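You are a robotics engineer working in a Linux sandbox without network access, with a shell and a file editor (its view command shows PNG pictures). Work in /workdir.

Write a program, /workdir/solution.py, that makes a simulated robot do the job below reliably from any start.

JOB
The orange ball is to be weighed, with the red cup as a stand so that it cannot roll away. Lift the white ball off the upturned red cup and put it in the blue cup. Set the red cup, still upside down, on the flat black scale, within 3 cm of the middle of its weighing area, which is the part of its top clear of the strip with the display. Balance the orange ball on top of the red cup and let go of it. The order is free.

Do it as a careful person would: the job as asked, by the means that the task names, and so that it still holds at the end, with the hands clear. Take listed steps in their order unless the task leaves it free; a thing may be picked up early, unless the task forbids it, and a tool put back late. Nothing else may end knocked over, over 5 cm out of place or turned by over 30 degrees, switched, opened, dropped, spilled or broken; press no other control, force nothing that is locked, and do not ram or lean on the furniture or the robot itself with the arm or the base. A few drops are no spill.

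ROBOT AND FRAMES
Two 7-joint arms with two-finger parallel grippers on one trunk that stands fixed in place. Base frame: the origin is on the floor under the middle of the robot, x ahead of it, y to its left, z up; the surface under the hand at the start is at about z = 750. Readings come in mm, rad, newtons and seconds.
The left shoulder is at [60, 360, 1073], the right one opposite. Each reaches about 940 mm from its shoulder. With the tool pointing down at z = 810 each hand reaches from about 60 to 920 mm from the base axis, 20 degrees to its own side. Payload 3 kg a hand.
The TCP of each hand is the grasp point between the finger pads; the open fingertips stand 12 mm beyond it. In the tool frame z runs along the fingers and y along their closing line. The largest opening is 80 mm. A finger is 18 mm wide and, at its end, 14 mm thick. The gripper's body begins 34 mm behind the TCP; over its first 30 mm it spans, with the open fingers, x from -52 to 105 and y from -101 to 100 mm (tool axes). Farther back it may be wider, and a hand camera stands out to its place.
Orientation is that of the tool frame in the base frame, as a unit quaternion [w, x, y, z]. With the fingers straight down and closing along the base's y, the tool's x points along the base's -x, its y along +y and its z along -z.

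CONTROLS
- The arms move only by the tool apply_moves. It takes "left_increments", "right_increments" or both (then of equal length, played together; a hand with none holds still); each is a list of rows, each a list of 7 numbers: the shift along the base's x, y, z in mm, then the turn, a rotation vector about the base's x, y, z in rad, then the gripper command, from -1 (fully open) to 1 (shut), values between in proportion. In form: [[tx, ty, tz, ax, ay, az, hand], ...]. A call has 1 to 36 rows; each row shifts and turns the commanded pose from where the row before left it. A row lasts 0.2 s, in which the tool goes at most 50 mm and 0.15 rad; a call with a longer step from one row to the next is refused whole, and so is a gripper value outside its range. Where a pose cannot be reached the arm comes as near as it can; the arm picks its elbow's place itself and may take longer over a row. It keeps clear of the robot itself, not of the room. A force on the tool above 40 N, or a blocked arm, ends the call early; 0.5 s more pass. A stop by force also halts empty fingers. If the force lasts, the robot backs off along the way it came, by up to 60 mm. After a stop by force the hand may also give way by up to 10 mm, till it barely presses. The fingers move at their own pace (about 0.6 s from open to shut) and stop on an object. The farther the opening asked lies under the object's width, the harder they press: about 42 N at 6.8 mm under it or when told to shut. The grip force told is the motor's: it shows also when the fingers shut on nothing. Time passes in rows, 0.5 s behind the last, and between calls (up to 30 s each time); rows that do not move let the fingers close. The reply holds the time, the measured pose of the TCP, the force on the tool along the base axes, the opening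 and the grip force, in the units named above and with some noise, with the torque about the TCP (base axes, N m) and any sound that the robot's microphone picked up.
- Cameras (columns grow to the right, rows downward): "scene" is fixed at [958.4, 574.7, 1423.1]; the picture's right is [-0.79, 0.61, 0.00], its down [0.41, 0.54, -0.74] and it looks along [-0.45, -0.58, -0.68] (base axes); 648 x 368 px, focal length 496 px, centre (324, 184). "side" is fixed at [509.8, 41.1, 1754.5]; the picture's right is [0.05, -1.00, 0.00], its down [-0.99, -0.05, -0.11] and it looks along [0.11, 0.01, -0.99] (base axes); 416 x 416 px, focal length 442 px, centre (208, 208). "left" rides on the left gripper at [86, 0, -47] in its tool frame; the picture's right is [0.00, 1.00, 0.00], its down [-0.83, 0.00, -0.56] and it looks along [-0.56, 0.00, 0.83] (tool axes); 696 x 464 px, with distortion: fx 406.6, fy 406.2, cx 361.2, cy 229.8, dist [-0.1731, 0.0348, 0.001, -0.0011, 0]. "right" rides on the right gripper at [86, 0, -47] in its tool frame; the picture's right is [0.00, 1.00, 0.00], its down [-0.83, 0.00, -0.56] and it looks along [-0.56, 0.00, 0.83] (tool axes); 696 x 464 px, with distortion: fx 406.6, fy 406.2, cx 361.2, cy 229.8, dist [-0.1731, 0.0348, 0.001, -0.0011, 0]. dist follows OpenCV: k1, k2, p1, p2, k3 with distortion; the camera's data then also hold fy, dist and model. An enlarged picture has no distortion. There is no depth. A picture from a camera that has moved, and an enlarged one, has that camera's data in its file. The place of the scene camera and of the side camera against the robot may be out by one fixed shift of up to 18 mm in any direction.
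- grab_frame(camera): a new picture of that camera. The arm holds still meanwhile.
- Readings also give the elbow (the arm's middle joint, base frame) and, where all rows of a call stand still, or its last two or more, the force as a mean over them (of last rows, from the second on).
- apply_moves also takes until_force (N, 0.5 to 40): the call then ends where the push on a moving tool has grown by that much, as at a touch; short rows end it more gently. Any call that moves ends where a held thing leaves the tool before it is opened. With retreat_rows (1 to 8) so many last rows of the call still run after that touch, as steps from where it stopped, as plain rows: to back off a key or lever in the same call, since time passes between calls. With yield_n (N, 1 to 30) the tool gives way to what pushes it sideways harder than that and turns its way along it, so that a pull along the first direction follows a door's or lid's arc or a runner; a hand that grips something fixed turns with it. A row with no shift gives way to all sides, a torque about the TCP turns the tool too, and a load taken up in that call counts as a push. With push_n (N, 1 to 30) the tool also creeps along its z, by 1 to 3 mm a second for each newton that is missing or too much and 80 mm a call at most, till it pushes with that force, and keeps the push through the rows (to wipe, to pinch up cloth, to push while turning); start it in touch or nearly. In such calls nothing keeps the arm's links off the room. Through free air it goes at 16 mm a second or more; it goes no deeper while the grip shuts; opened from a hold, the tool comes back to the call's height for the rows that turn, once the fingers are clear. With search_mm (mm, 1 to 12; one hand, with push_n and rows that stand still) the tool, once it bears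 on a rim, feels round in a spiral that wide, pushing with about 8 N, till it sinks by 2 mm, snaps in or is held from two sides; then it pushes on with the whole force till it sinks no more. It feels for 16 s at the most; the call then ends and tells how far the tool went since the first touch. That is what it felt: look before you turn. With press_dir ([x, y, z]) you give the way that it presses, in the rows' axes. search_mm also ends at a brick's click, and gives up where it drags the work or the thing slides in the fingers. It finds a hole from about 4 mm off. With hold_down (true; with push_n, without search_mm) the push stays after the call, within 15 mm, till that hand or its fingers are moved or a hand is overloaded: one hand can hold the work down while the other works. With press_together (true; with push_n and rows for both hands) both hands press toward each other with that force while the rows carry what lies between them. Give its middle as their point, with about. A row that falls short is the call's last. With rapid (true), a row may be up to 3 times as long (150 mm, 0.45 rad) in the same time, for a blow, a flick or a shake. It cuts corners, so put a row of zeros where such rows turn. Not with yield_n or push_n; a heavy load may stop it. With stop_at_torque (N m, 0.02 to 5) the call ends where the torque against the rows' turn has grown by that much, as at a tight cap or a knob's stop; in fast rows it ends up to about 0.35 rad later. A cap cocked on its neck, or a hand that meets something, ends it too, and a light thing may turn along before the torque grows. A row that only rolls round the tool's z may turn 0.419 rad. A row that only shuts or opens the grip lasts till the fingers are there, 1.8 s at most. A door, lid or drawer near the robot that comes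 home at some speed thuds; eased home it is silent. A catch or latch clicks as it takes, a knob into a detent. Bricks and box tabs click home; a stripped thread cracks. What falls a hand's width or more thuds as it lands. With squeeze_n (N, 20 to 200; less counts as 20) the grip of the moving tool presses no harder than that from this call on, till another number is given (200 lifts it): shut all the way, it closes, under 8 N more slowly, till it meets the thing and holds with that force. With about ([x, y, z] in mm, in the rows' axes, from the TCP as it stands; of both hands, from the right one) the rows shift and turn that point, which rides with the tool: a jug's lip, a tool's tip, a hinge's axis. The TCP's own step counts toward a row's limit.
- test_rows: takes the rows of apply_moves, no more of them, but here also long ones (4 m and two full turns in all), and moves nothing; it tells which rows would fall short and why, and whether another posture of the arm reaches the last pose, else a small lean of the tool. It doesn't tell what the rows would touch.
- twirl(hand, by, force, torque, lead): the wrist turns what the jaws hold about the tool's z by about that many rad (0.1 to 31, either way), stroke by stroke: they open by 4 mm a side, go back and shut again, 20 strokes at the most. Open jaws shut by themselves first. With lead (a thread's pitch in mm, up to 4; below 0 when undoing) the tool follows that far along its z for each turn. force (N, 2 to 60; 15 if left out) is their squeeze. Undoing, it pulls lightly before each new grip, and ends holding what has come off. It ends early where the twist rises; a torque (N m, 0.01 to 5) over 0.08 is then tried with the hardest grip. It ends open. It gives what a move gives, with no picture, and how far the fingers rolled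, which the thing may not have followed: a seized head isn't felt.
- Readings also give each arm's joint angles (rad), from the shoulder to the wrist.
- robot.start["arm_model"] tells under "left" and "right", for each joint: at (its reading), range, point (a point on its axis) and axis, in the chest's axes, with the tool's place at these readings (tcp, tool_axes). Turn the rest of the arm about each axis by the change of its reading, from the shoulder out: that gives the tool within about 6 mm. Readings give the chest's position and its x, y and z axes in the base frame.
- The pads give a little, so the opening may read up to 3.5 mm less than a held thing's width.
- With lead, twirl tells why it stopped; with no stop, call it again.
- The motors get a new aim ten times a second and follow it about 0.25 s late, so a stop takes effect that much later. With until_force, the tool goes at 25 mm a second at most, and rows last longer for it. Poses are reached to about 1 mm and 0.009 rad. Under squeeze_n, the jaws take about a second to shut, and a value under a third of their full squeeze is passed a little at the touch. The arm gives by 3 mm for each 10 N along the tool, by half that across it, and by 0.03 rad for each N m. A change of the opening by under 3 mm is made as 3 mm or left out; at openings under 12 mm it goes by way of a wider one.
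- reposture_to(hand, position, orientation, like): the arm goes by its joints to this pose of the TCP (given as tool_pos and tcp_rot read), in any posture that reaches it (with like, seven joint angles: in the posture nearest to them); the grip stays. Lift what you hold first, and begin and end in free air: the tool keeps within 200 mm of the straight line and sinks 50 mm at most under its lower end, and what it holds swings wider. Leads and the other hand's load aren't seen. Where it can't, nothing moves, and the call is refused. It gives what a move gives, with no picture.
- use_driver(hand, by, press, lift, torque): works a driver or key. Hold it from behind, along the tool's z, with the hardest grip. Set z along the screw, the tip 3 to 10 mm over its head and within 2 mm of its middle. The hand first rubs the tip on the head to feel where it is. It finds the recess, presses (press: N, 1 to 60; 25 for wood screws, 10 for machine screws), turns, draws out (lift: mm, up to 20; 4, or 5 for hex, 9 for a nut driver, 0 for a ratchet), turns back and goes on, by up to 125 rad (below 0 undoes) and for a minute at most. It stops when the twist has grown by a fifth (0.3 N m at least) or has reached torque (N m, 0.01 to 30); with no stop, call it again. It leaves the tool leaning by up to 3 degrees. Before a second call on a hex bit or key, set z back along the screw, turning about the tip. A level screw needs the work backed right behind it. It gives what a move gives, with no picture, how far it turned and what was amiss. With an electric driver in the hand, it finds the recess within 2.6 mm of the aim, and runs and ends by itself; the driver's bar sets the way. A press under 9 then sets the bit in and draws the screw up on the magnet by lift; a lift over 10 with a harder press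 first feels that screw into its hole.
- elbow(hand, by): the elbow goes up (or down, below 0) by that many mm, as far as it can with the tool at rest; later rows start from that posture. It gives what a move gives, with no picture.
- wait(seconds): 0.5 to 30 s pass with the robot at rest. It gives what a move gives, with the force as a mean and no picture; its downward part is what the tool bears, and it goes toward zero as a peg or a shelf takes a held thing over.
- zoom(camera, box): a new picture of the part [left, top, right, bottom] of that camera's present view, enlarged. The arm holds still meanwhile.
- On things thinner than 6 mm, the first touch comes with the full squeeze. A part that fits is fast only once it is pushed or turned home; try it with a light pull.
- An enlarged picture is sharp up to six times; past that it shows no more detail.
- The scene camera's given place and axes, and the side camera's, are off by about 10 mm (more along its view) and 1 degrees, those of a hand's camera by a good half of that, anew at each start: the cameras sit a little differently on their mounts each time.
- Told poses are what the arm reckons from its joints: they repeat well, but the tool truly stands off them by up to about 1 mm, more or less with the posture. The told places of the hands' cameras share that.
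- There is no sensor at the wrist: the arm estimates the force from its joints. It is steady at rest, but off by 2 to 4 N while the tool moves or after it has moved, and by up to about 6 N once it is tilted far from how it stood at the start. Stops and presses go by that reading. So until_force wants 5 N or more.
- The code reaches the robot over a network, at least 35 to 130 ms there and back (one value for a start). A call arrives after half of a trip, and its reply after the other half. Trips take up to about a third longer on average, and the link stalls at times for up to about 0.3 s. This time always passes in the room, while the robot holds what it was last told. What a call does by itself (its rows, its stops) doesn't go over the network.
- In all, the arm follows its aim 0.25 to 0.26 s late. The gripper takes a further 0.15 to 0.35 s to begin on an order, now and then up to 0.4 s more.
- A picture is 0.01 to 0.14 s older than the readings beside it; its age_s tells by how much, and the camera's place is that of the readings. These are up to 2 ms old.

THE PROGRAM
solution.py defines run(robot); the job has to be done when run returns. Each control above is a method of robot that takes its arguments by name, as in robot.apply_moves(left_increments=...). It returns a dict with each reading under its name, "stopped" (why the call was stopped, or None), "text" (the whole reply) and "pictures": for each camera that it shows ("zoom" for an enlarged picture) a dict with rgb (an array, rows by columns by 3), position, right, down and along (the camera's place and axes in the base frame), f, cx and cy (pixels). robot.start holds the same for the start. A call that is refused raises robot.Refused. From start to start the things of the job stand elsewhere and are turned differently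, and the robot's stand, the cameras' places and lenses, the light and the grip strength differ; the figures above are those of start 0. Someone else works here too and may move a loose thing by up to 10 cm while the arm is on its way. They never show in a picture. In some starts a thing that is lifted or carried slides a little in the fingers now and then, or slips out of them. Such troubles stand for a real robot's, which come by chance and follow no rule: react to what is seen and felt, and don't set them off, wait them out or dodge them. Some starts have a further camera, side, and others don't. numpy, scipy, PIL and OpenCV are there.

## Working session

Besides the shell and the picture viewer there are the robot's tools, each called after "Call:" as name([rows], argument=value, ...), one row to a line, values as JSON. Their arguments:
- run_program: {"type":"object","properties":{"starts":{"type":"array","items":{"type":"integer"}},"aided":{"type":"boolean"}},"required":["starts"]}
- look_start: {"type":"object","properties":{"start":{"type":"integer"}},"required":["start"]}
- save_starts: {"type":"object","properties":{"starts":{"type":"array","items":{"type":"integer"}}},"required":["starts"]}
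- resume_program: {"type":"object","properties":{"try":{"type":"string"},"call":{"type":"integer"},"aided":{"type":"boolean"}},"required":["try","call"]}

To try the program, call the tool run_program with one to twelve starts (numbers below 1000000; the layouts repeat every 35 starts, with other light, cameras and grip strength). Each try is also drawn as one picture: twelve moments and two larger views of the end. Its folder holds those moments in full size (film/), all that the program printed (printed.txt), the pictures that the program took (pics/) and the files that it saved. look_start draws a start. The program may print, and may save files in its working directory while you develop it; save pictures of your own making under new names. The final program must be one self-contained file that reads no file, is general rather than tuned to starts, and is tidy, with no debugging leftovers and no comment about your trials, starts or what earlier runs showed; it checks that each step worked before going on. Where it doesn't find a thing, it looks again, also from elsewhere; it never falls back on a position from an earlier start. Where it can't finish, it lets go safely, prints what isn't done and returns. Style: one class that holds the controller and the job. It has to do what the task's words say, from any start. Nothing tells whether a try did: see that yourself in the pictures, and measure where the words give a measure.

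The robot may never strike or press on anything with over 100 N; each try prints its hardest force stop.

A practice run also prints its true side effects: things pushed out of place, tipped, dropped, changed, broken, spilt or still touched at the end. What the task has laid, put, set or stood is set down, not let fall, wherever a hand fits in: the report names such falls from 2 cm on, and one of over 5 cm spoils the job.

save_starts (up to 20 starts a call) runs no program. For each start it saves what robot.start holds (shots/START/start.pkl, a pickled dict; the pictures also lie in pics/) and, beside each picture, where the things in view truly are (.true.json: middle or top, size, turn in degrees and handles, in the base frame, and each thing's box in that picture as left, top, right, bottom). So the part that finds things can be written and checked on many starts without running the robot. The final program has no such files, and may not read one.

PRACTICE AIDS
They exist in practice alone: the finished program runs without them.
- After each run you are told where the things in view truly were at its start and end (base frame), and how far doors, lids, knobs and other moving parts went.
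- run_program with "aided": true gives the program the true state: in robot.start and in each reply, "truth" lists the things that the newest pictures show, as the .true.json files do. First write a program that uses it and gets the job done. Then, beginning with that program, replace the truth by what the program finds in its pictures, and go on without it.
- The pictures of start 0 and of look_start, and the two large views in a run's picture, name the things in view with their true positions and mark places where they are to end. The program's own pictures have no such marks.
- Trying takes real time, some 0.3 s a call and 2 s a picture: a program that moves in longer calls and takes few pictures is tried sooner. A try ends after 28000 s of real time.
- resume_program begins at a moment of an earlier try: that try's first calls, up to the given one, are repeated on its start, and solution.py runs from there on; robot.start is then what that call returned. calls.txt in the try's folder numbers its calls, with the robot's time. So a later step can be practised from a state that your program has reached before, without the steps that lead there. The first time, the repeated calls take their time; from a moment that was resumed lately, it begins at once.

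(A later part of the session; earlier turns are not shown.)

```bash
cd /workdir; head -n 75 runs/005_start0/printed.txt | cut -c1-190
```

```text
   4.3 look#0 l [440,180,1080] rce[9,-2,4] bce[8,-5,5] gce[71,-223,-1]!! obe[6,-6,4] gbe[4,-5,5] wbe[4,-4,10]
   7.2 look#1 l [610,316,1028] rce[5,-4,5] bce[6,-6,4] gce[65,-224,1]!! obe[4,-6,3] wbe[4,-4,9]
  10.1 look#2 l [695,251,964] rce[5,-1,7] wbe[5,-2,9]
  13.1 look#3 l [685,270,980] rce[3,-6,5] bce[3,-7,4] wbe[3,-7,7]
  16.1 look#4 l [695,377,962] rce[0,-6,7] bce[0,-9,6] obe[-1,-9,5] gbe[-18,-92,6]!! wbe[-0,-6,9]
  19.2 look#5 l [622,351,942] rce[4,-2,8] bce[5,-4,6] gce[67,-227,1]!! obe[4,-4,5] gbe[-14,-88,5]!! wbe[3,-2,10]
  21.3 look#6 l [678,317,923] rce[3,-5,8] bce[4,-6,6] wbe[3,-5,8]
  21.3 CAL left True 6 [5.3,-5.9,5.4] [0.005,-0.005,-0.001] [687.3,319.3,816.3] -0.001 max 0.17
  26.8 look#7 r [439,-180,1081] sse[-2.6,-2.0,0.0] bce[0.4,-4.1,-4.2] gce[63,-215,-6]!! obe[4,-2,-6] gbe[0.8,-4.6,-2.5]
  29.6 look#8 r [568,-34,972] sse[3.5,-3.3,0.0] bce[3.3,-2.1,-4.5] gce[7,-3,-4] obe[3.2,-3.2,-3.1] gbe[3.8,-3.7,-2.9]
  32.6 look#9 r [656,-98,911] gce[4.9,1.3,-2.3] obe[3.2,-0.8,-2.5] gbe[4.0,-0.1,-3.1]
  35.3 look#10 r [645,-78,926] bce[4,1,-6] gce[4.7,-1.4,-3.1] obe[2.9,-2.4,-3.6] gbe[3.4,-2.6,-3.1]
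  38.4 look#11 r [656,31,910] bce[0.3,-3.7,-3.1] gce[2.1,-4.9,-2.7] obe[0.5,-4.8,-2.3] gbe[1,-6,-2]
  41.0 look#12 r [584,0,890] gce[6,-3,-2] obe[2.4,-3.0,-1.3] gbe[3.9,-3.3,-1.5]
  42.7 look#13 r [640,-33,880] gce[4.5,-2.4,-2.3] obe[2.2,-3.2,-2.4] gbe[2.9,-3.3,-1.9]
  42.7 CAL right True 6 [1.2,-1.4,-2.0] [0.001,0.005,0.007] [648.2,-31.0,773.7] -0.006 max 0.42
  45.8 look#14 r [440,-180,1079] sse[-4.1,-1.0,0.0] bce[0.5,0.5,-3.0] gce[62,-212,-5]!! obe[0.6,0.2,-2.7] gbe[-18,-10,17]!!
  50.7 look#15 l [440,180,1080] rce[-0.4,-2.0,0.9] bce[0.8,-1.6,-0.8] gce[61,-217,-5]!! obe[2.3,-2.5,-4.1] gbe[-0.2,-1.9,-2.8] wbe[1.9,-1.3,-0.7]
  54.0 look#16 l [663,172,918] rce[-0.1,-2.5,2.6] bce[0.9,-0.8,-0.1] gce[1.6,-3.8,-2.7] obe[0.2,-1.1,-1.4] wbe[1.0,-1.6,1.3]
  56.0 look#17 l [629,318,986] rce[-0.9,-0.5,1.4] bce[0.7,-1.8,-2.2] obe[-0.6,-1.8,-2.8] wbe[0.2,-0.8,0.2]
  56.0 PICK left white ball [687.2,319.2,816.2]
  61.1 look#18 l [687,319,874] rce[-0.0,-0.9,1.3] bce[0.5,-2.0,-1.2] wbe[0.7,-1.2,-0.0]
  65.3 lower left [687.7,318.8,819.0] short 0.8 [1.6, 1.7, 1.3] plan [-0,0] [9,57,63]
  65.3 still#19 white ball True [([687.0, 320.0, 816.0], 0), ([687.0, 320.0, 774.0], 180)]
  68.9 picked True 32.6 18.3
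  68.9 PUT white ball blue cup None
  71.5 look#20 l [722,171,853] bce[0.2,-0.6,0.8]
  71.5 grip [-0.6,0.0,3.0] -> [-0.6,0.0,3.0] e[0.1,-0.3,0.2]
  74.9 lower left [721.6,172.4,810.3] short 1.0 [1.1, 0.6, 1.0] plan [-0,0] [42,48,51]
  74.9 still#21 blue cup True [([723.0, 173.0, 807.0], 1), ([722.0, 173.0, 772.0], 0)]
  77.8 put True
  79.0 look#22 l [662,172,919] rce[-0.1,-1.8,1.9] bce[0.6,-0.6,-0.3] gce[1.1,-3.4,-3.0] obe[-0.1,-1.0,-1.7]
  79.0 HOLDS white ball False
  79.0 look#23 l [662,172,919] rce[-0.2,-2.2,2.1] bce[0.6,-0.7,-0.2] gce[1.1,-3.3,-2.8] obe[-0.0,-1.0,-1.7]
  80.5 look#24 l [664,173,976] rce[0.0,-1.9,2.4] bce[0.8,-0.7,-0.5] gce[0.6,-2.8,-2.6] obe[0.4,-1.6,-2.8] gbe[-0.7,-0.8,-1.5]
  82.6 look#25 l [596,172,1076] rce[-0.2,-1.2,1.5] gce[0.1,-2.3,-3.2] obe[0.6,-1.5,-4.3] gbe[0.0,-2.0,-4.5]
  85.2 look#26 l [440,181,1080] rce[-1.1,-1.7,1.3] bce[0.8,-1.1,-1.3] gce[61,-217,-5]!! obe[1.7,-2.1,-4.1] gbe[0.5,-2.1,-4.0]
  90.3 look#27 r [440,-180,1080] sse[-4.4,-1.5,0.0] bce[2.1,1.8,-3.8] gce[63,-211,-6]!! obe[1.5,1.0,-3.3] gbe[0.5,-0.5,-2.7]
  95.7 look#28 l [620,260,1040] rce[-0.8,-0.8,1.9] bce[0.5,-1.0,-1.7] gce[58,-216,-3]!! obe[0.2,-2.4,-4.4] gbe[-18,-87,-4]!!
 101.3 look#29 r [620,-260,1039] sse[7,-3,0] gce[59,-212,-3]!! gbe[-17,-86,-2]!!
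 108.0 look#30 l [600,30,1000] rce[1.0,-2.1,1.2] bce[1.4,-0.4,0.1] gce[2.5,-2.1,-3.1] obe[1.4,-0.4,-2.1] gbe[0.6,-0.9,-2.1] wbe[3.1,0.5,-2.5]
 110.4 look#31 l [666,174,937] rce[-0.1,-1.6,2.1] bce[0.5,-0.3,-0.2] gce[0.9,-2.8,-2.8] obe[-0.1,-0.5,-1.6] wbe[0.7,-0.3,-1.4]
 110.4 PICK left white ball [722.7,172.7,769.6]
 114.8 look#32 l [723,172,828] bce[0.0,-0.7,0.5]
 117.2 look#33 l [663,172,938] rce[0.1,-1.9,2.0] bce[0.9,-0.5,-0.8] gce[1.1,-3.2,-3.2] obe[0.1,-0.8,-2.0] gbe[-0.6,-0.8,-2.1]
 119.5 look#34 l [596,174,1038] rce[-0.5,-1.4,1.8] bce[0.6,-0.6,-1.0] gce[59,-216,-4]!! obe[0.6,-1.5,-3.7] gbe[-0.6,-1.4,-2.9] wbe[5,-1,-8]
 123.3 look#35 l [727,172,821] bce[0.2,-0.6,0.7]
 125.8 look#36 l [667,172,931] rce[-0.2,-1.3,2.1] bce[0.6,-0.0,-0.4] gce[0.7,-2.5,-2.6] obe[-0.2,-0.4,-1.6] wbe[0.8,-0.0,-1.5]
 128.9 look#37 l [723,174,827] bce[0.2,-0.4,0.7] wbe[0.7,-0.5,-0.4]
 132.8 look#38 l [723,173,830] bce[0.2,-0.7,0.6]
 135.2 look#39 l [663,173,939] rce[0.1,-2.0,2.4] bce[0.9,-0.6,-0.1] gce[1.3,-3.5,-2.7] obe[0.2,-1.0,-1.6] gbe[-0.8,-0.4,-0.9] wbe[1.4,-0.6,-1.7]
 135.2 picked False 53.5 0.0
 136.9 look#40 l [663,172,920] rce[0.2,-2.0,1.9] bce[0.9,-0.6,-0.1] gce[1.4,-3.4,-2.7] obe[0.2,-1.0,-1.5] wbe[1.1,-0.8,-1.4]
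 136.9 HOLDS white ball True
 142.7 look#41 r [557,-213,1036] sse[-2.4,-1.3,0.0] gce[61,-212,-5]!! obe[0.5,0.6,-3.2] gbe[-0.5,-1.1,-1.8]
 148.3 look#42 l [628,318,922] rce[-1.0,-0.9,1.3] bce[0.9,-2.1,-1.7]
 148.3 PICK left red cup [686.0,319.1,753.3]
 151.8 look#43 l [686,319,839] rce[0.1,-0.8,0.2]
 156.1 lower left [687.1,319.2,782.2] short 0.8 [-0.6, -1.0, -0.6] plan [-0,0] [20,33,38]
 156.1 still#44 red cup True [([687.0, 320.0, 774.0], 180)]
 160.3 picked True 37.6 17.0
 160.3 PUT red cup scale None
 160.3 put False
 160.3 PUT red cup scale None
 160.3 put False
 160.3 PUT red cup None [520.  40. 750.]
 167.1   EXTRA left ['stopped in row 8 (left hand): the force on the tool changed by as much as was asked; the commanded pose now li'] [519.7,39.8,779.6] [0.5, -0.2, 0.9] 37.6
 167.1 lower left [519.3,40.0,770.0] short 9.6 [0.5, -0.2, 0.9] plan [-0,0] [18,60,75]
 170.0 put True
 176.7 look#45 r [549,-212,1036] sse[-1.2,-0.1,0.0] rce[-0.3,-2.7,0.1] gce[61,-212,-4]!! obe[0.6,0.7,-2.7] gbe[0.4,-0.3,-2.5]
 176.7 HOLDS red cup False
 176.7 look#46 r [549,-212,1036] sse[-1.1,-0.1,0.0] rce[-0.4,-2.9,0.1] gce[61,-212,-4]!! obe[1.1,1.4,-3.6] gbe[0.4,-0.2,-2.6]
 183.8 look#47 l [460,37,918] rce[-0.6,-0.7,0.7] obe[1.4,-1.4,-1.0] gbe[-0.4,-1.3,-0.7]
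 183.8 PICK right red cup [519.4,39.3,750.7]
 194.7 look#48 r [519,39,836] rce[0.9,-0.9,-0.7]
```

```bash
cd /workdir && ls && wc main.py dbg.py && sed -n 1,420p main.py
```

```text
aided1.py
cams.py
dbg.py
main.py
mlog.py
mont.py
my
pics
proto.py
runs
shape.py
short.py
shots
solution.py
start0
stats.py
t_start.py
tab.py
truth.py
  937  5268 45873 main.py
   54   227  3624 dbg.py
  991  5495 49497 total
"""Stand the orange ball on the upturned red cup on the scale; the white ball goes in the blue cup.

Things are found in the hand cameras by fitting their outlines. Each camera is first calibrated
on a ball. Every step is a pick and a place that is checked by sight and repeated if need be.
A thing that one hand cannot bring all the way is set down on bare table for the other hand.
Lengths are in mm, angles in rad, places in the base frame.
"""
from itertools import product
from types import SimpleNamespace

import cv2
import numpy as np
from scipy.optimize import least_squares
from scipy.spatial import ConvexHull
from scipy.spatial.transform import Rotation

# The robot.
HANDS = ("left", "right")
SIDE = {"left": 1, "right": -1}
UP = np.array([0.0, 0.0, 1.0])
FINGERS_DOWN = np.diag([-1.0, 1.0, -1.0])
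SHOULDER = np.array([60.0, 360.0, 1073.0])
ARM_LENGTH, WRIST_BACK, WRIST_ASIDE = 718.0, 207.0, 88.0
CAMERA_AT, CAMERA_ALONG = np.array([86.0, 0.0, -47.0]), np.array([-0.56, 0.0, 0.83])
HAND_BOXES = (((-27, -101, -90), (27, 101, -34)),
              ((65, -20, -80), (106, 20, -34)),
              ((-53, -26, -100), (-27, 26, -50)))
FINGERTIP = 12.0
HOME = np.array([400.0, 400.0, 1030.0])
# Where the left hand looks the table over from; the right hand's places mirror them.
LOOKOUTS = ((440, 180, 1080), (620, 260, 1040), (600, 30, 1000), (280, 100, 1030),
            (320, 440, 1060), (560, 540, 1060))
# The tool's turn, the ball's distance from the camera and its shift off the camera's axis.
CALIBRATION_VIEWS = (((0, 0, 0), 300, (0, 0, 0)), ((0, 0, 0.75), 225, (0, 50, 0)),
                     ((0.3, 0, 0), 225, (33, 0, 22)), ((0, 0, -0.75), 225, (0, -50, 0)),
                     ((-0.3, 0, 0), 225, (-25, 0, -17)), ((0, 0, 0), 175, (0, 0, 0)))
YAWS = np.radians(np.arange(-105, 106, 15))
LEANS = np.radians([0, 8, 16, 24, 32])

# The things. A ball's place is its middle, a cup's the middle of what it stands on.
TABLE = 750.0
BALL_R = 20.0
CUP_HEIGHT, CUP_RIM_R, CUP_WIDE_R, CUP_NARROW_R = 45.0, 25.0, 22.7, 15.5
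BALL_ON_CUP, BALL_IN_CUP = 64.0, 22.0
SCALE_HALF, SCALE_TOP, PAN_FROM_MIDDLE, DISPLAY_FROM_MIDDLE = (110.0, 85.0), 768.0, 18.0, 86.0
TRAY_HALF, TRAY_TOP = (53.5, 83.5), 778.0
TOOLBOX_TOP, TOOLBOX_HANDLE = 840.0, 14.0
WHITE, ORANGE, RED, BLUE = "white ball", "orange ball", "red cup", "blue cup"
GREEN_BALL, GREEN_CUP, SCALE, TRAY, TOOLBOX = "green ball", "green cup", "scale", "tray", "tool box"
BALLS, CUPS = (WHITE, ORANGE, GREEN_BALL), (RED, BLUE, GREEN_CUP)
# Least hue, greatest hue and least saturation.
COLOURS = {RED: (-14, 12, 0.45), ORANGE: (15, 45, 0.5), TOOLBOX: (42, 64, 0.55),
           GREEN_BALL: (85, 113, 0.33), GREEN_CUP: (115, 155, 0.3), BLUE: (216, 242, 0.33)}

# The job.
TARGETS = {WHITE: BLUE, RED: SCALE, ORANGE: RED}
WORDING = {WHITE: "the white ball in the blue cup",
           RED: "the red cup upside down in the middle of the scale",
           ORANGE: "the orange ball on top of the red cup"}
MAX_TRANSFERS = 16
HOVER = 55.0
BALL_OPENING, CUP_OPENING = 54.0, 64.0
BALL_DEPTH, CUP_GRIP_HEIGHT = 3.0, 30.0
SPARE_SPOTS = np.array(list(product(range(380, 561, 20), range(-160, 161, 20), [TABLE])))
TOUCH_N, SQUEEZE_N = 7.0, 20.0


def unit(vectors):
    return vectors / np.maximum(np.linalg.norm(vectors, axis=-1, keepdims=True), 1e-9)


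def apart(a, b):
    """Horizontal distance between places."""
    return np.linalg.norm((np.asarray(a) - b)[..., :2], axis=-1)


def turn(vector):
    return Rotation.from_rotvec(vector).as_matrix()


def grid(*axes):
    return np.stack(np.meshgrid(*axes, indexing="ij"), axis=-1).astype(float)


def circle(radius, height=0.0, count=72):
    angles = np.linspace(0, 2 * np.pi, count, endpoint=False)
    return np.column_stack([radius * np.cos(angles), radius * np.sin(angles), np.full(count, height)])


def sample(image, pixels):
    """The image's values at pixels of any array shape."""
    flat = pixels.reshape(-1, 2).astype(np.float32)
    padded = np.resize(flat, (len(flat) // 512 + 1, 512, 2))
    values = cv2.remap(image, padded, None, cv2.INTER_LINEAR, borderMode=cv2.BORDER_REPLICATE)
    return values.reshape(-1, *image.shape[2:])[:len(flat)].reshape(pixels.shape[:-1] + image.shape[2:])


def distort(view, points):
    k1, k2, p1, p2, k3 = view.dist
    x, y = points[..., 0], points[..., 1]
    r2 = x * x + y * y
    gain = 1 + r2 * (k1 + r2 * (k2 + r2 * k3))
    return np.stack([x * gain + 2 * p1 * x * y + p2 * (r2 + 2 * x * x),
                     y * gain + 2 * p2 * x * y + p1 * (r2 + 2 * y * y)], axis=-1)


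def project(view, points):
    local = (points - view.eye) @ view.axes
    ideal = np.clip(local[..., :2] / np.maximum(local[..., 2:], 1.0), -3, 3)
    return distort(view, ideal) * view.focal + view.centre


def in_picture(view, pixels, margin=3):
    return ((pixels > margin) & (pixels < view.size - 1 - margin)).all(axis=-1)


def point_at_height(view, pixel, height):
    """Where the ray through a pixel meets a level plane."""
    seen = (np.asarray(pixel, float) - view.centre) / view.focal
    ideal = seen.copy()
    for _ in range(15):
        ideal += seen - distort(view, ideal)
    ray = view.axes @ np.append(ideal, 1.0)
    return view.eye + ray * (height - view.eye[2]) / min(ray[2], -0.05)


def ball_ring(view, middles, radius=BALL_R, count=72):
    """The circles along which balls show their outlines to the camera."""
    sight = (middles - view.eye)[..., None, :]
    ratio = radius / np.linalg.norm(sight, axis=-1, keepdims=True)
    across = unit(np.cross(sight, view.axes[:, 1]))
    ring = circle(radius, count=count)
    spokes = ring[:, :1] * across + ring[:, 1:2] * np.cross(unit(sight), across)
    return view.eye + sight * (1 - ratio ** 2) + spokes * np.sqrt(np.maximum(1 - ratio ** 2, 0))


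def outline(view, model, count=72):
    """Evenly spread points on a convex model's outline, and their outward normals in the picture."""
    pixels = project(view, model)
    hull = cv2.convexHull(pixels.astype(np.float32), returnPoints=False).ravel()
    loop = np.append(hull, hull[0])
    length = np.append(0, np.cumsum(np.linalg.norm(np.diff(pixels[loop], axis=0), axis=1)))
    stations = np.linspace(0, length[-1], count, endpoint=False)
    points = np.column_stack([np.interp(stations, length, model[loop, k]) for k in range(3)])
    pixels = project(view, points)
    normals = unit(np.roll(pixels, -1, axis=0) - np.roll(pixels, 1, axis=0))[:, ::-1] * [1, -1]
    return points, normals * np.sign(np.sum(normals * (pixels - pixels.mean(axis=0))))


def rectangle(middle, half, yaw):
    return middle + grid((-half[0], half[0]), (-half[1], half[1]), [0]).reshape(-1, 3) @ turn(yaw * UP).T


def block(corners, top, hollow=False):
    """An upright obstacle on a convex footprint; a hollow one is only its wall."""
    return SimpleNamespace(sides=ConvexHull(corners[:, :2]).equations, top=top, hollow=hollow)


def gap_to(solid, points):
    """Distance of points from a block; below zero inside it."""
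    aside = (points[..., :2] @ solid.sides[:, :2].T + solid.sides[:, 2]).max(axis=-1)
    if solid.hollow:
        aside = np.abs(aside) - 2
    above = points[..., 2] - solid.top
    return np.hypot(np.maximum(aside, 0), np.maximum(above, 0)) + np.minimum(np.maximum(aside, above), 0)


def finger_points(opening):
    """Points on the two fingers, in the tool frame; the fingers thicken towards the hand."""
    points = grid((-9, 0, 9), (0, 0.5, 1), np.linspace(-30, FINGERTIP, 8)).reshape(-1, 3)
    points[:, 1] = opening / 2 + points[:, 1] * (14 + 0.3 * (FINGERTIP - points[:, 2]))
    return np.concatenate([points, points * [1, -1, 1]])


def hand_points(opening):
    """Points on the gripper, its camera and its fingers, in the tool frame."""
    boxes = [grid(*(np.linspace(a, b, int((b - a) / 14) + 2) for a, b in zip(low, high))).reshape(-1, 3)
             for low, high in HAND_BOXES]
    return np.concatenate(boxes + [finger_points(opening)])


def shoulder(hand):
    return SHOULDER * [1, SIDE[hand], 1]


def in_reach(hand, position, rotation):
    """Whether the wrist can stand where this pose of the tool needs it, with some bend to spare."""
    local = (position - shoulder(hand)) @ rotation
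    stretch = np.hypot(local[2] - WRIST_BACK, np.hypot(*local[:2]) - WRIST_ASIDE)
    return 220 < stretch < ARM_LENGTH - 15


class BallWeigher:
    """The controller of both arms and the job that they do."""

    def __init__(self, robot):
        self.robot = robot
        self.readings = robot.start
        self.opening = {hand: 80.0 for hand in HANDS}
        self.mount = {hand: np.zeros(6) for hand in HANDS}
        self.places = {}
        self.fixtures = {}
        self.toolbox_cells = np.zeros((0, 2))
        self.bare = np.zeros(len(SPARE_SPOTS), bool)
        self.held = None
        self.set_down = set()
        self.done = set()

    # ---------------------------------------------------------------- seeing

    def snap(self, hand):
        return self.make_view(self.robot.grab_frame(camera=hand)["pictures"][hand], self.mount[hand])

    def look(self, hand):
        """Take a picture with a hand's camera and note where the things in it are."""
        view = self.snap(hand)
        self.note_things(view)
        return view

    def make_view(self, picture, mount):
        image = cv2.GaussianBlur(picture["rgb"].astype(np.float32), (0, 0), 0.8)
        some = image[::4, ::4].reshape(-1, 3)
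        some = some[some.min(axis=1) > 0.7 * some.max(axis=1)]
        grey = some.mean(axis=1)
        low, high = np.percentile(grey, (60, 92))
        image /= np.median(some[(grey >= low) & (grey <= high)], axis=0)
        hue, saturation, value = cv2.split(cv2.cvtColor(image, cv2.COLOR_RGB2HSV))
        told = np.column_stack([picture["right"], picture["down"], picture["along"]])
        view = SimpleNamespace(
            image=image, grey=image.min(axis=2), hue=np.where(hue > 300, hue - 360, hue),
            saturation=np.where(value > 0.1, saturation, 0).astype(np.float32),
            size=np.array(image.shape[1::-1]), dist=picture.get("dist", np.zeros(5)),
            focal=np.array([picture["f"], picture.get("fy", picture["f"])]),
            centre=np.array([picture["cx"], picture["cy"]]),
            told_eye=np.array(picture["position"]), told_axes=Rotation.from_matrix(told).as_matrix(),
            found={})
        self.correct_view(view, mount)
        return view

    @staticmethod
    def correct_view(view, mount):
        """Apply the shift and turn by which the camera sits off its told place."""
        view.eye = view.told_eye + view.told_axes @ mount[:3]
        view.axes = view.told_axes @ turn(mount[3:])

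    def note_things(self, view):
        carried = self.held.name if self.held else None
        finders = {RED: self.find_upturned_cup, BLUE: self.find_open_cup, GREEN_CUP: self.find_open_cup,
                   ORANGE: self.find_ball, GREEN_BALL: self.find_ball, WHITE: self.find_white_ball}
        self.find_scale(view)
        self.find_tray(view)
        self.find_toolbox(view)
        self.note_bare_spots(view)
        for name, finder in finders.items():
            place = None if name == carried else finder(view, name)
            if place is not None:
                view.found[name] = self.places[name] = place

    @staticmethod
    def colour_mask(view, name):
        low, high, saturation = COLOURS[name]
        return ((view.hue > low) & (view.hue < high) & (view.saturation > saturation)).astype(np.uint8)

    def blobs(self, view, name, least_area):
        """Middle pixels of the largest patches of a thing's colour; the area is in square mm."""
        mask = cv2.morphologyEx(self.colour_mask(view, name), cv2.MORPH_OPEN, np.ones((3, 3), np.uint8))
        _, _, stats, middles = cv2.connectedComponentsWithStats(mask)
        patches = []
        for k in 1 + np.argsort(-stats[1:, cv2.CC_STAT_AREA])[:4]:
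            depth = (point_at_height(view, middles[k], TABLE + BALL_R) - view.eye) @ view.axes[:, 2]
            if depth < 900 and stats[k, cv2.CC_STAT_AREA] * (depth / view.focal[0]) ** 2 > least_area:
                patches.append(middles[k])
        return patches

    @staticmethod
    def fit_outline(view, model_at, guess, contrast, sweep, doubt):
        """Shift a model until its outline lies on the picture's edges.

        contrast(pixels, normals) rates edges, sweep is how far the guess may be off sideways and
        doubt(place) gives the weighted departure from what is known beforehand.
        Returns the place and the share of the outline that fits.
        """
        place = np.array(guess, float)
        zoom = view.focal[0] / max((place - view.eye) @ view.axes[:, 2], 40.0)
        if sweep:
            points, normals = outline(view, model_at(place), 40)
            steps = np.arange(-sweep, sweep + 1, 1.5)
            shifts = grid(steps, steps, [0]).reshape(-1, 3)
            pixels = project(view, points + shifts[:, None])
            ratings = np.clip(contrast(pixels, normals * max(1.5, zoom)), 0, 0.15) * in_picture(view, pixels)
            place += shifts[ratings.sum(axis=1).argmax()]
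        for reach in (4.0, 2.0, 1.0):
            points, normals = outline(view, model_at(place))
            span = np.ceil(max(reach * zoom, 2.0))
            offsets = np.arange(-span, span + 0.1, 0.25)
            pixels = project(view, points)[:, None] + offsets[:, None] * normals[:, None]
            ratings = contrast(pixels, normals[:, None])
            edges = pixels[np.arange(len(points)), ratings.argmax(axis=1)]
            usable = in_picture(view, edges) & (ratings.max(axis=1) > 0.02)
            if usable.sum() < 15:
                return place, 0.0

            def misses(shift):
                return np.sum((project(view, points + shift) - edges) * normals, axis=1)[usable]

            def residuals(shift):
                miss = misses(shift) / max(0.6, 0.2 * reach * zoom)
                return np.append(np.sign(miss) * np.sqrt(np.log1p(miss ** 2)), doubt(place + shift))

            shift = least_squares(residuals, np.zeros(3), max_nfev=15).x
            place += shift
        return place, np.sum(np.abs(misses(shift)) < max(0.9, 0.5 * zoom)) / len(points)

    def fit_ball(self, view, guess, sweep, doubt=None):
        def contrast(pixels, normals):
            step = sample(view.image, pixels - normals) - sample(view.image, pixels + normals)
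            return np.linalg.norm(step, axis=-1) / np.sqrt(3)

        return self.fit_outline(view, lambda place: ball_ring(view, place), guess, contrast, sweep,
                                doubt or (lambda place: (place[2] - guess[2]) / 15))

    @staticmethod
    def ball_face(view, place):
        """Pixels spread over a ball's face."""
        rings = [ball_ring(view, place, radius, 24) for radius in (4.0, 10.0, 16.0)]
        pixels = project(view, np.concatenate(rings))
        return pixels[in_picture(view, pixels)]

    def find_ball(self, view, name):
        mask = self.colour_mask(view, name).astype(np.float32)
        best, best_share = None, 0.6
        for pixel, height in product(self.blobs(view, name, 600), (TABLE + 24, SCALE_TOP + 55)):
            place, share = self.fit_ball(view, point_at_height(view, pixel, height), 6)
            if (share > best_share and TABLE < place[2] < SCALE_TOP + 90
                    and sample(mask, self.ball_face(view, place)).mean() > 0.7):
                best, best_share = place, share
        return best

    def find_white_ball(self, view, name):
        """Look for it on the red cup, in the blue cup and where it was, then all over the table."""
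        hints = [(view.found[cup] + rise * UP, share) for cup, rise, share
                 in ((RED, BALL_ON_CUP, 0.6), (BLUE, BALL_IN_CUP, 0.4)) if cup in view.found]
        if name in self.places:
            hints.append((self.places[name], 0.6))
        for guess, least_share in hints:
            place = self.confirm_white_ball(view, guess, least_share)
            if place is not None:
                return place
        return None

    def confirm_white_ball(self, view, guess, least_share):
        place, share = self.fit_ball(view, guess, 4.5)
        if share < least_share or np.linalg.norm(place - guess) > 15:
            return None
        face = self.ball_face(view, place)
        if len(face) < 30 or np.median(sample(view.saturation, face)) > 0.2:
            return None
        return place if np.percentile(sample(view.grey, face), 70) > 0.85 else None

    def support_height(self, place):
        """The height of what a cup at this place stands on."""
        scale = self.fixtures.get(SCALE)
        on_scale = scale is not None and gap_to(scale, np.append(place[:2], TABLE)) < 0
        return SCALE_TOP if on_scale else TABLE + 1

    def fit_red_cup(self, view, guess, sweep, doubt, attitude=np.eye(3)):
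        redness = view.image[..., 0] - view.image[..., 1:].max(axis=2)
        wall = np.concatenate([circle(CUP_WIDE_R, 2.8), circle(CUP_NARROW_R, CUP_HEIGHT - 0.7)]) @ attitude.T

        def contrast(pixels, normals):
            return (sample(redness, pixels - normals) - sample(redness, pixels + normals)) / 2

        return self.fit_outline(view, lambda place: place + wall, guess, contrast, sweep, doubt)

    def find_upturned_cup(self, view, name):
        mask = self.colour_mask(view, name).astype(np.float32)
        best, best_share = None, 0.45
        for pixel in self.blobs(view, name, 350):
            height = self.support_height(point_at_height(view, pixel, TABLE + 30))
            guess = point_at_height(view, pixel, height + 18) - 18 * UP
            place, share = self.fit_red_cup(view, guess, 18, lambda place: (place[2] - height) / 2)
            wall = circle(CUP_WIDE_R - 3, 8)
            near_wall = place + wall[unit(wall)[:, :2] @ unit((view.eye - place)[:2]) > 0.3]
            if share > best_share and sample(mask, project(view, near_wall)).mean() > 0.8:
                best, best_share = place, share
        return best

    def find_open_cup(self, view, name):
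        """An upright cup shows a white rim with some of its coloured wall below."""
        mask = self.colour_mask(view, name).astype(np.float32)
        rim = circle(CUP_RIM_R - 1.2, CUP_HEIGHT - 1)
        best, best_share = None, 0.55
        for pixel in self.blobs(view, name, 60):
            height = self.support_height(point_at_height(view, pixel, TABLE + 15))
            guess = point_at_height(view, pixel, height + 15) - 15 * UP
            guess[:2] += 12 * unit((guess - view.eye)[:2])
            width = max(2.5, 2.5 * view.focal[0] / np.linalg.norm(guess + rim[0] - view.eye))

            def contrast(pixels, normals):
                beside = [sample(view.grey, pixels + side * width * unit(normals)) for side in (-1, 1)]
                return sample(view.grey, pixels) - (np.maximum(*beside) + np.mean(beside, axis=0)) / 2

            place, share = self.fit_outline(view, lambda place: place + rim, guess, contrast, 18,
                                            lambda place: (place[2] - height) / 2)
            foot = place + 4 * UP + np.append(14 * unit((view.eye - place)[:2]), 0)
            if share > best_share and sample(mask, project(view, foot + circle(3))).mean() > 0.3:
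                best, best_share = place, share
        return best

    @staticmethod
    def find_rectangle(view, image, half, height, rate, region):
        """The best match of a level rectangle's four sides, as middle, yaw and share of its outline.

        rate(inner, on, outer) rates a side from the image's values across it; region is the middle
        and the half width of the square that is searched.
        """
        cell, middle, span = 3.0, region[0], region[1] + max(half) + 12
        steps = np.arange(-span, span + 1, cell)
        cells = grid(steps, steps, [0])[:, :, 0]
        pixels = project(view, cells + [middle[0], middle[1], height])
```

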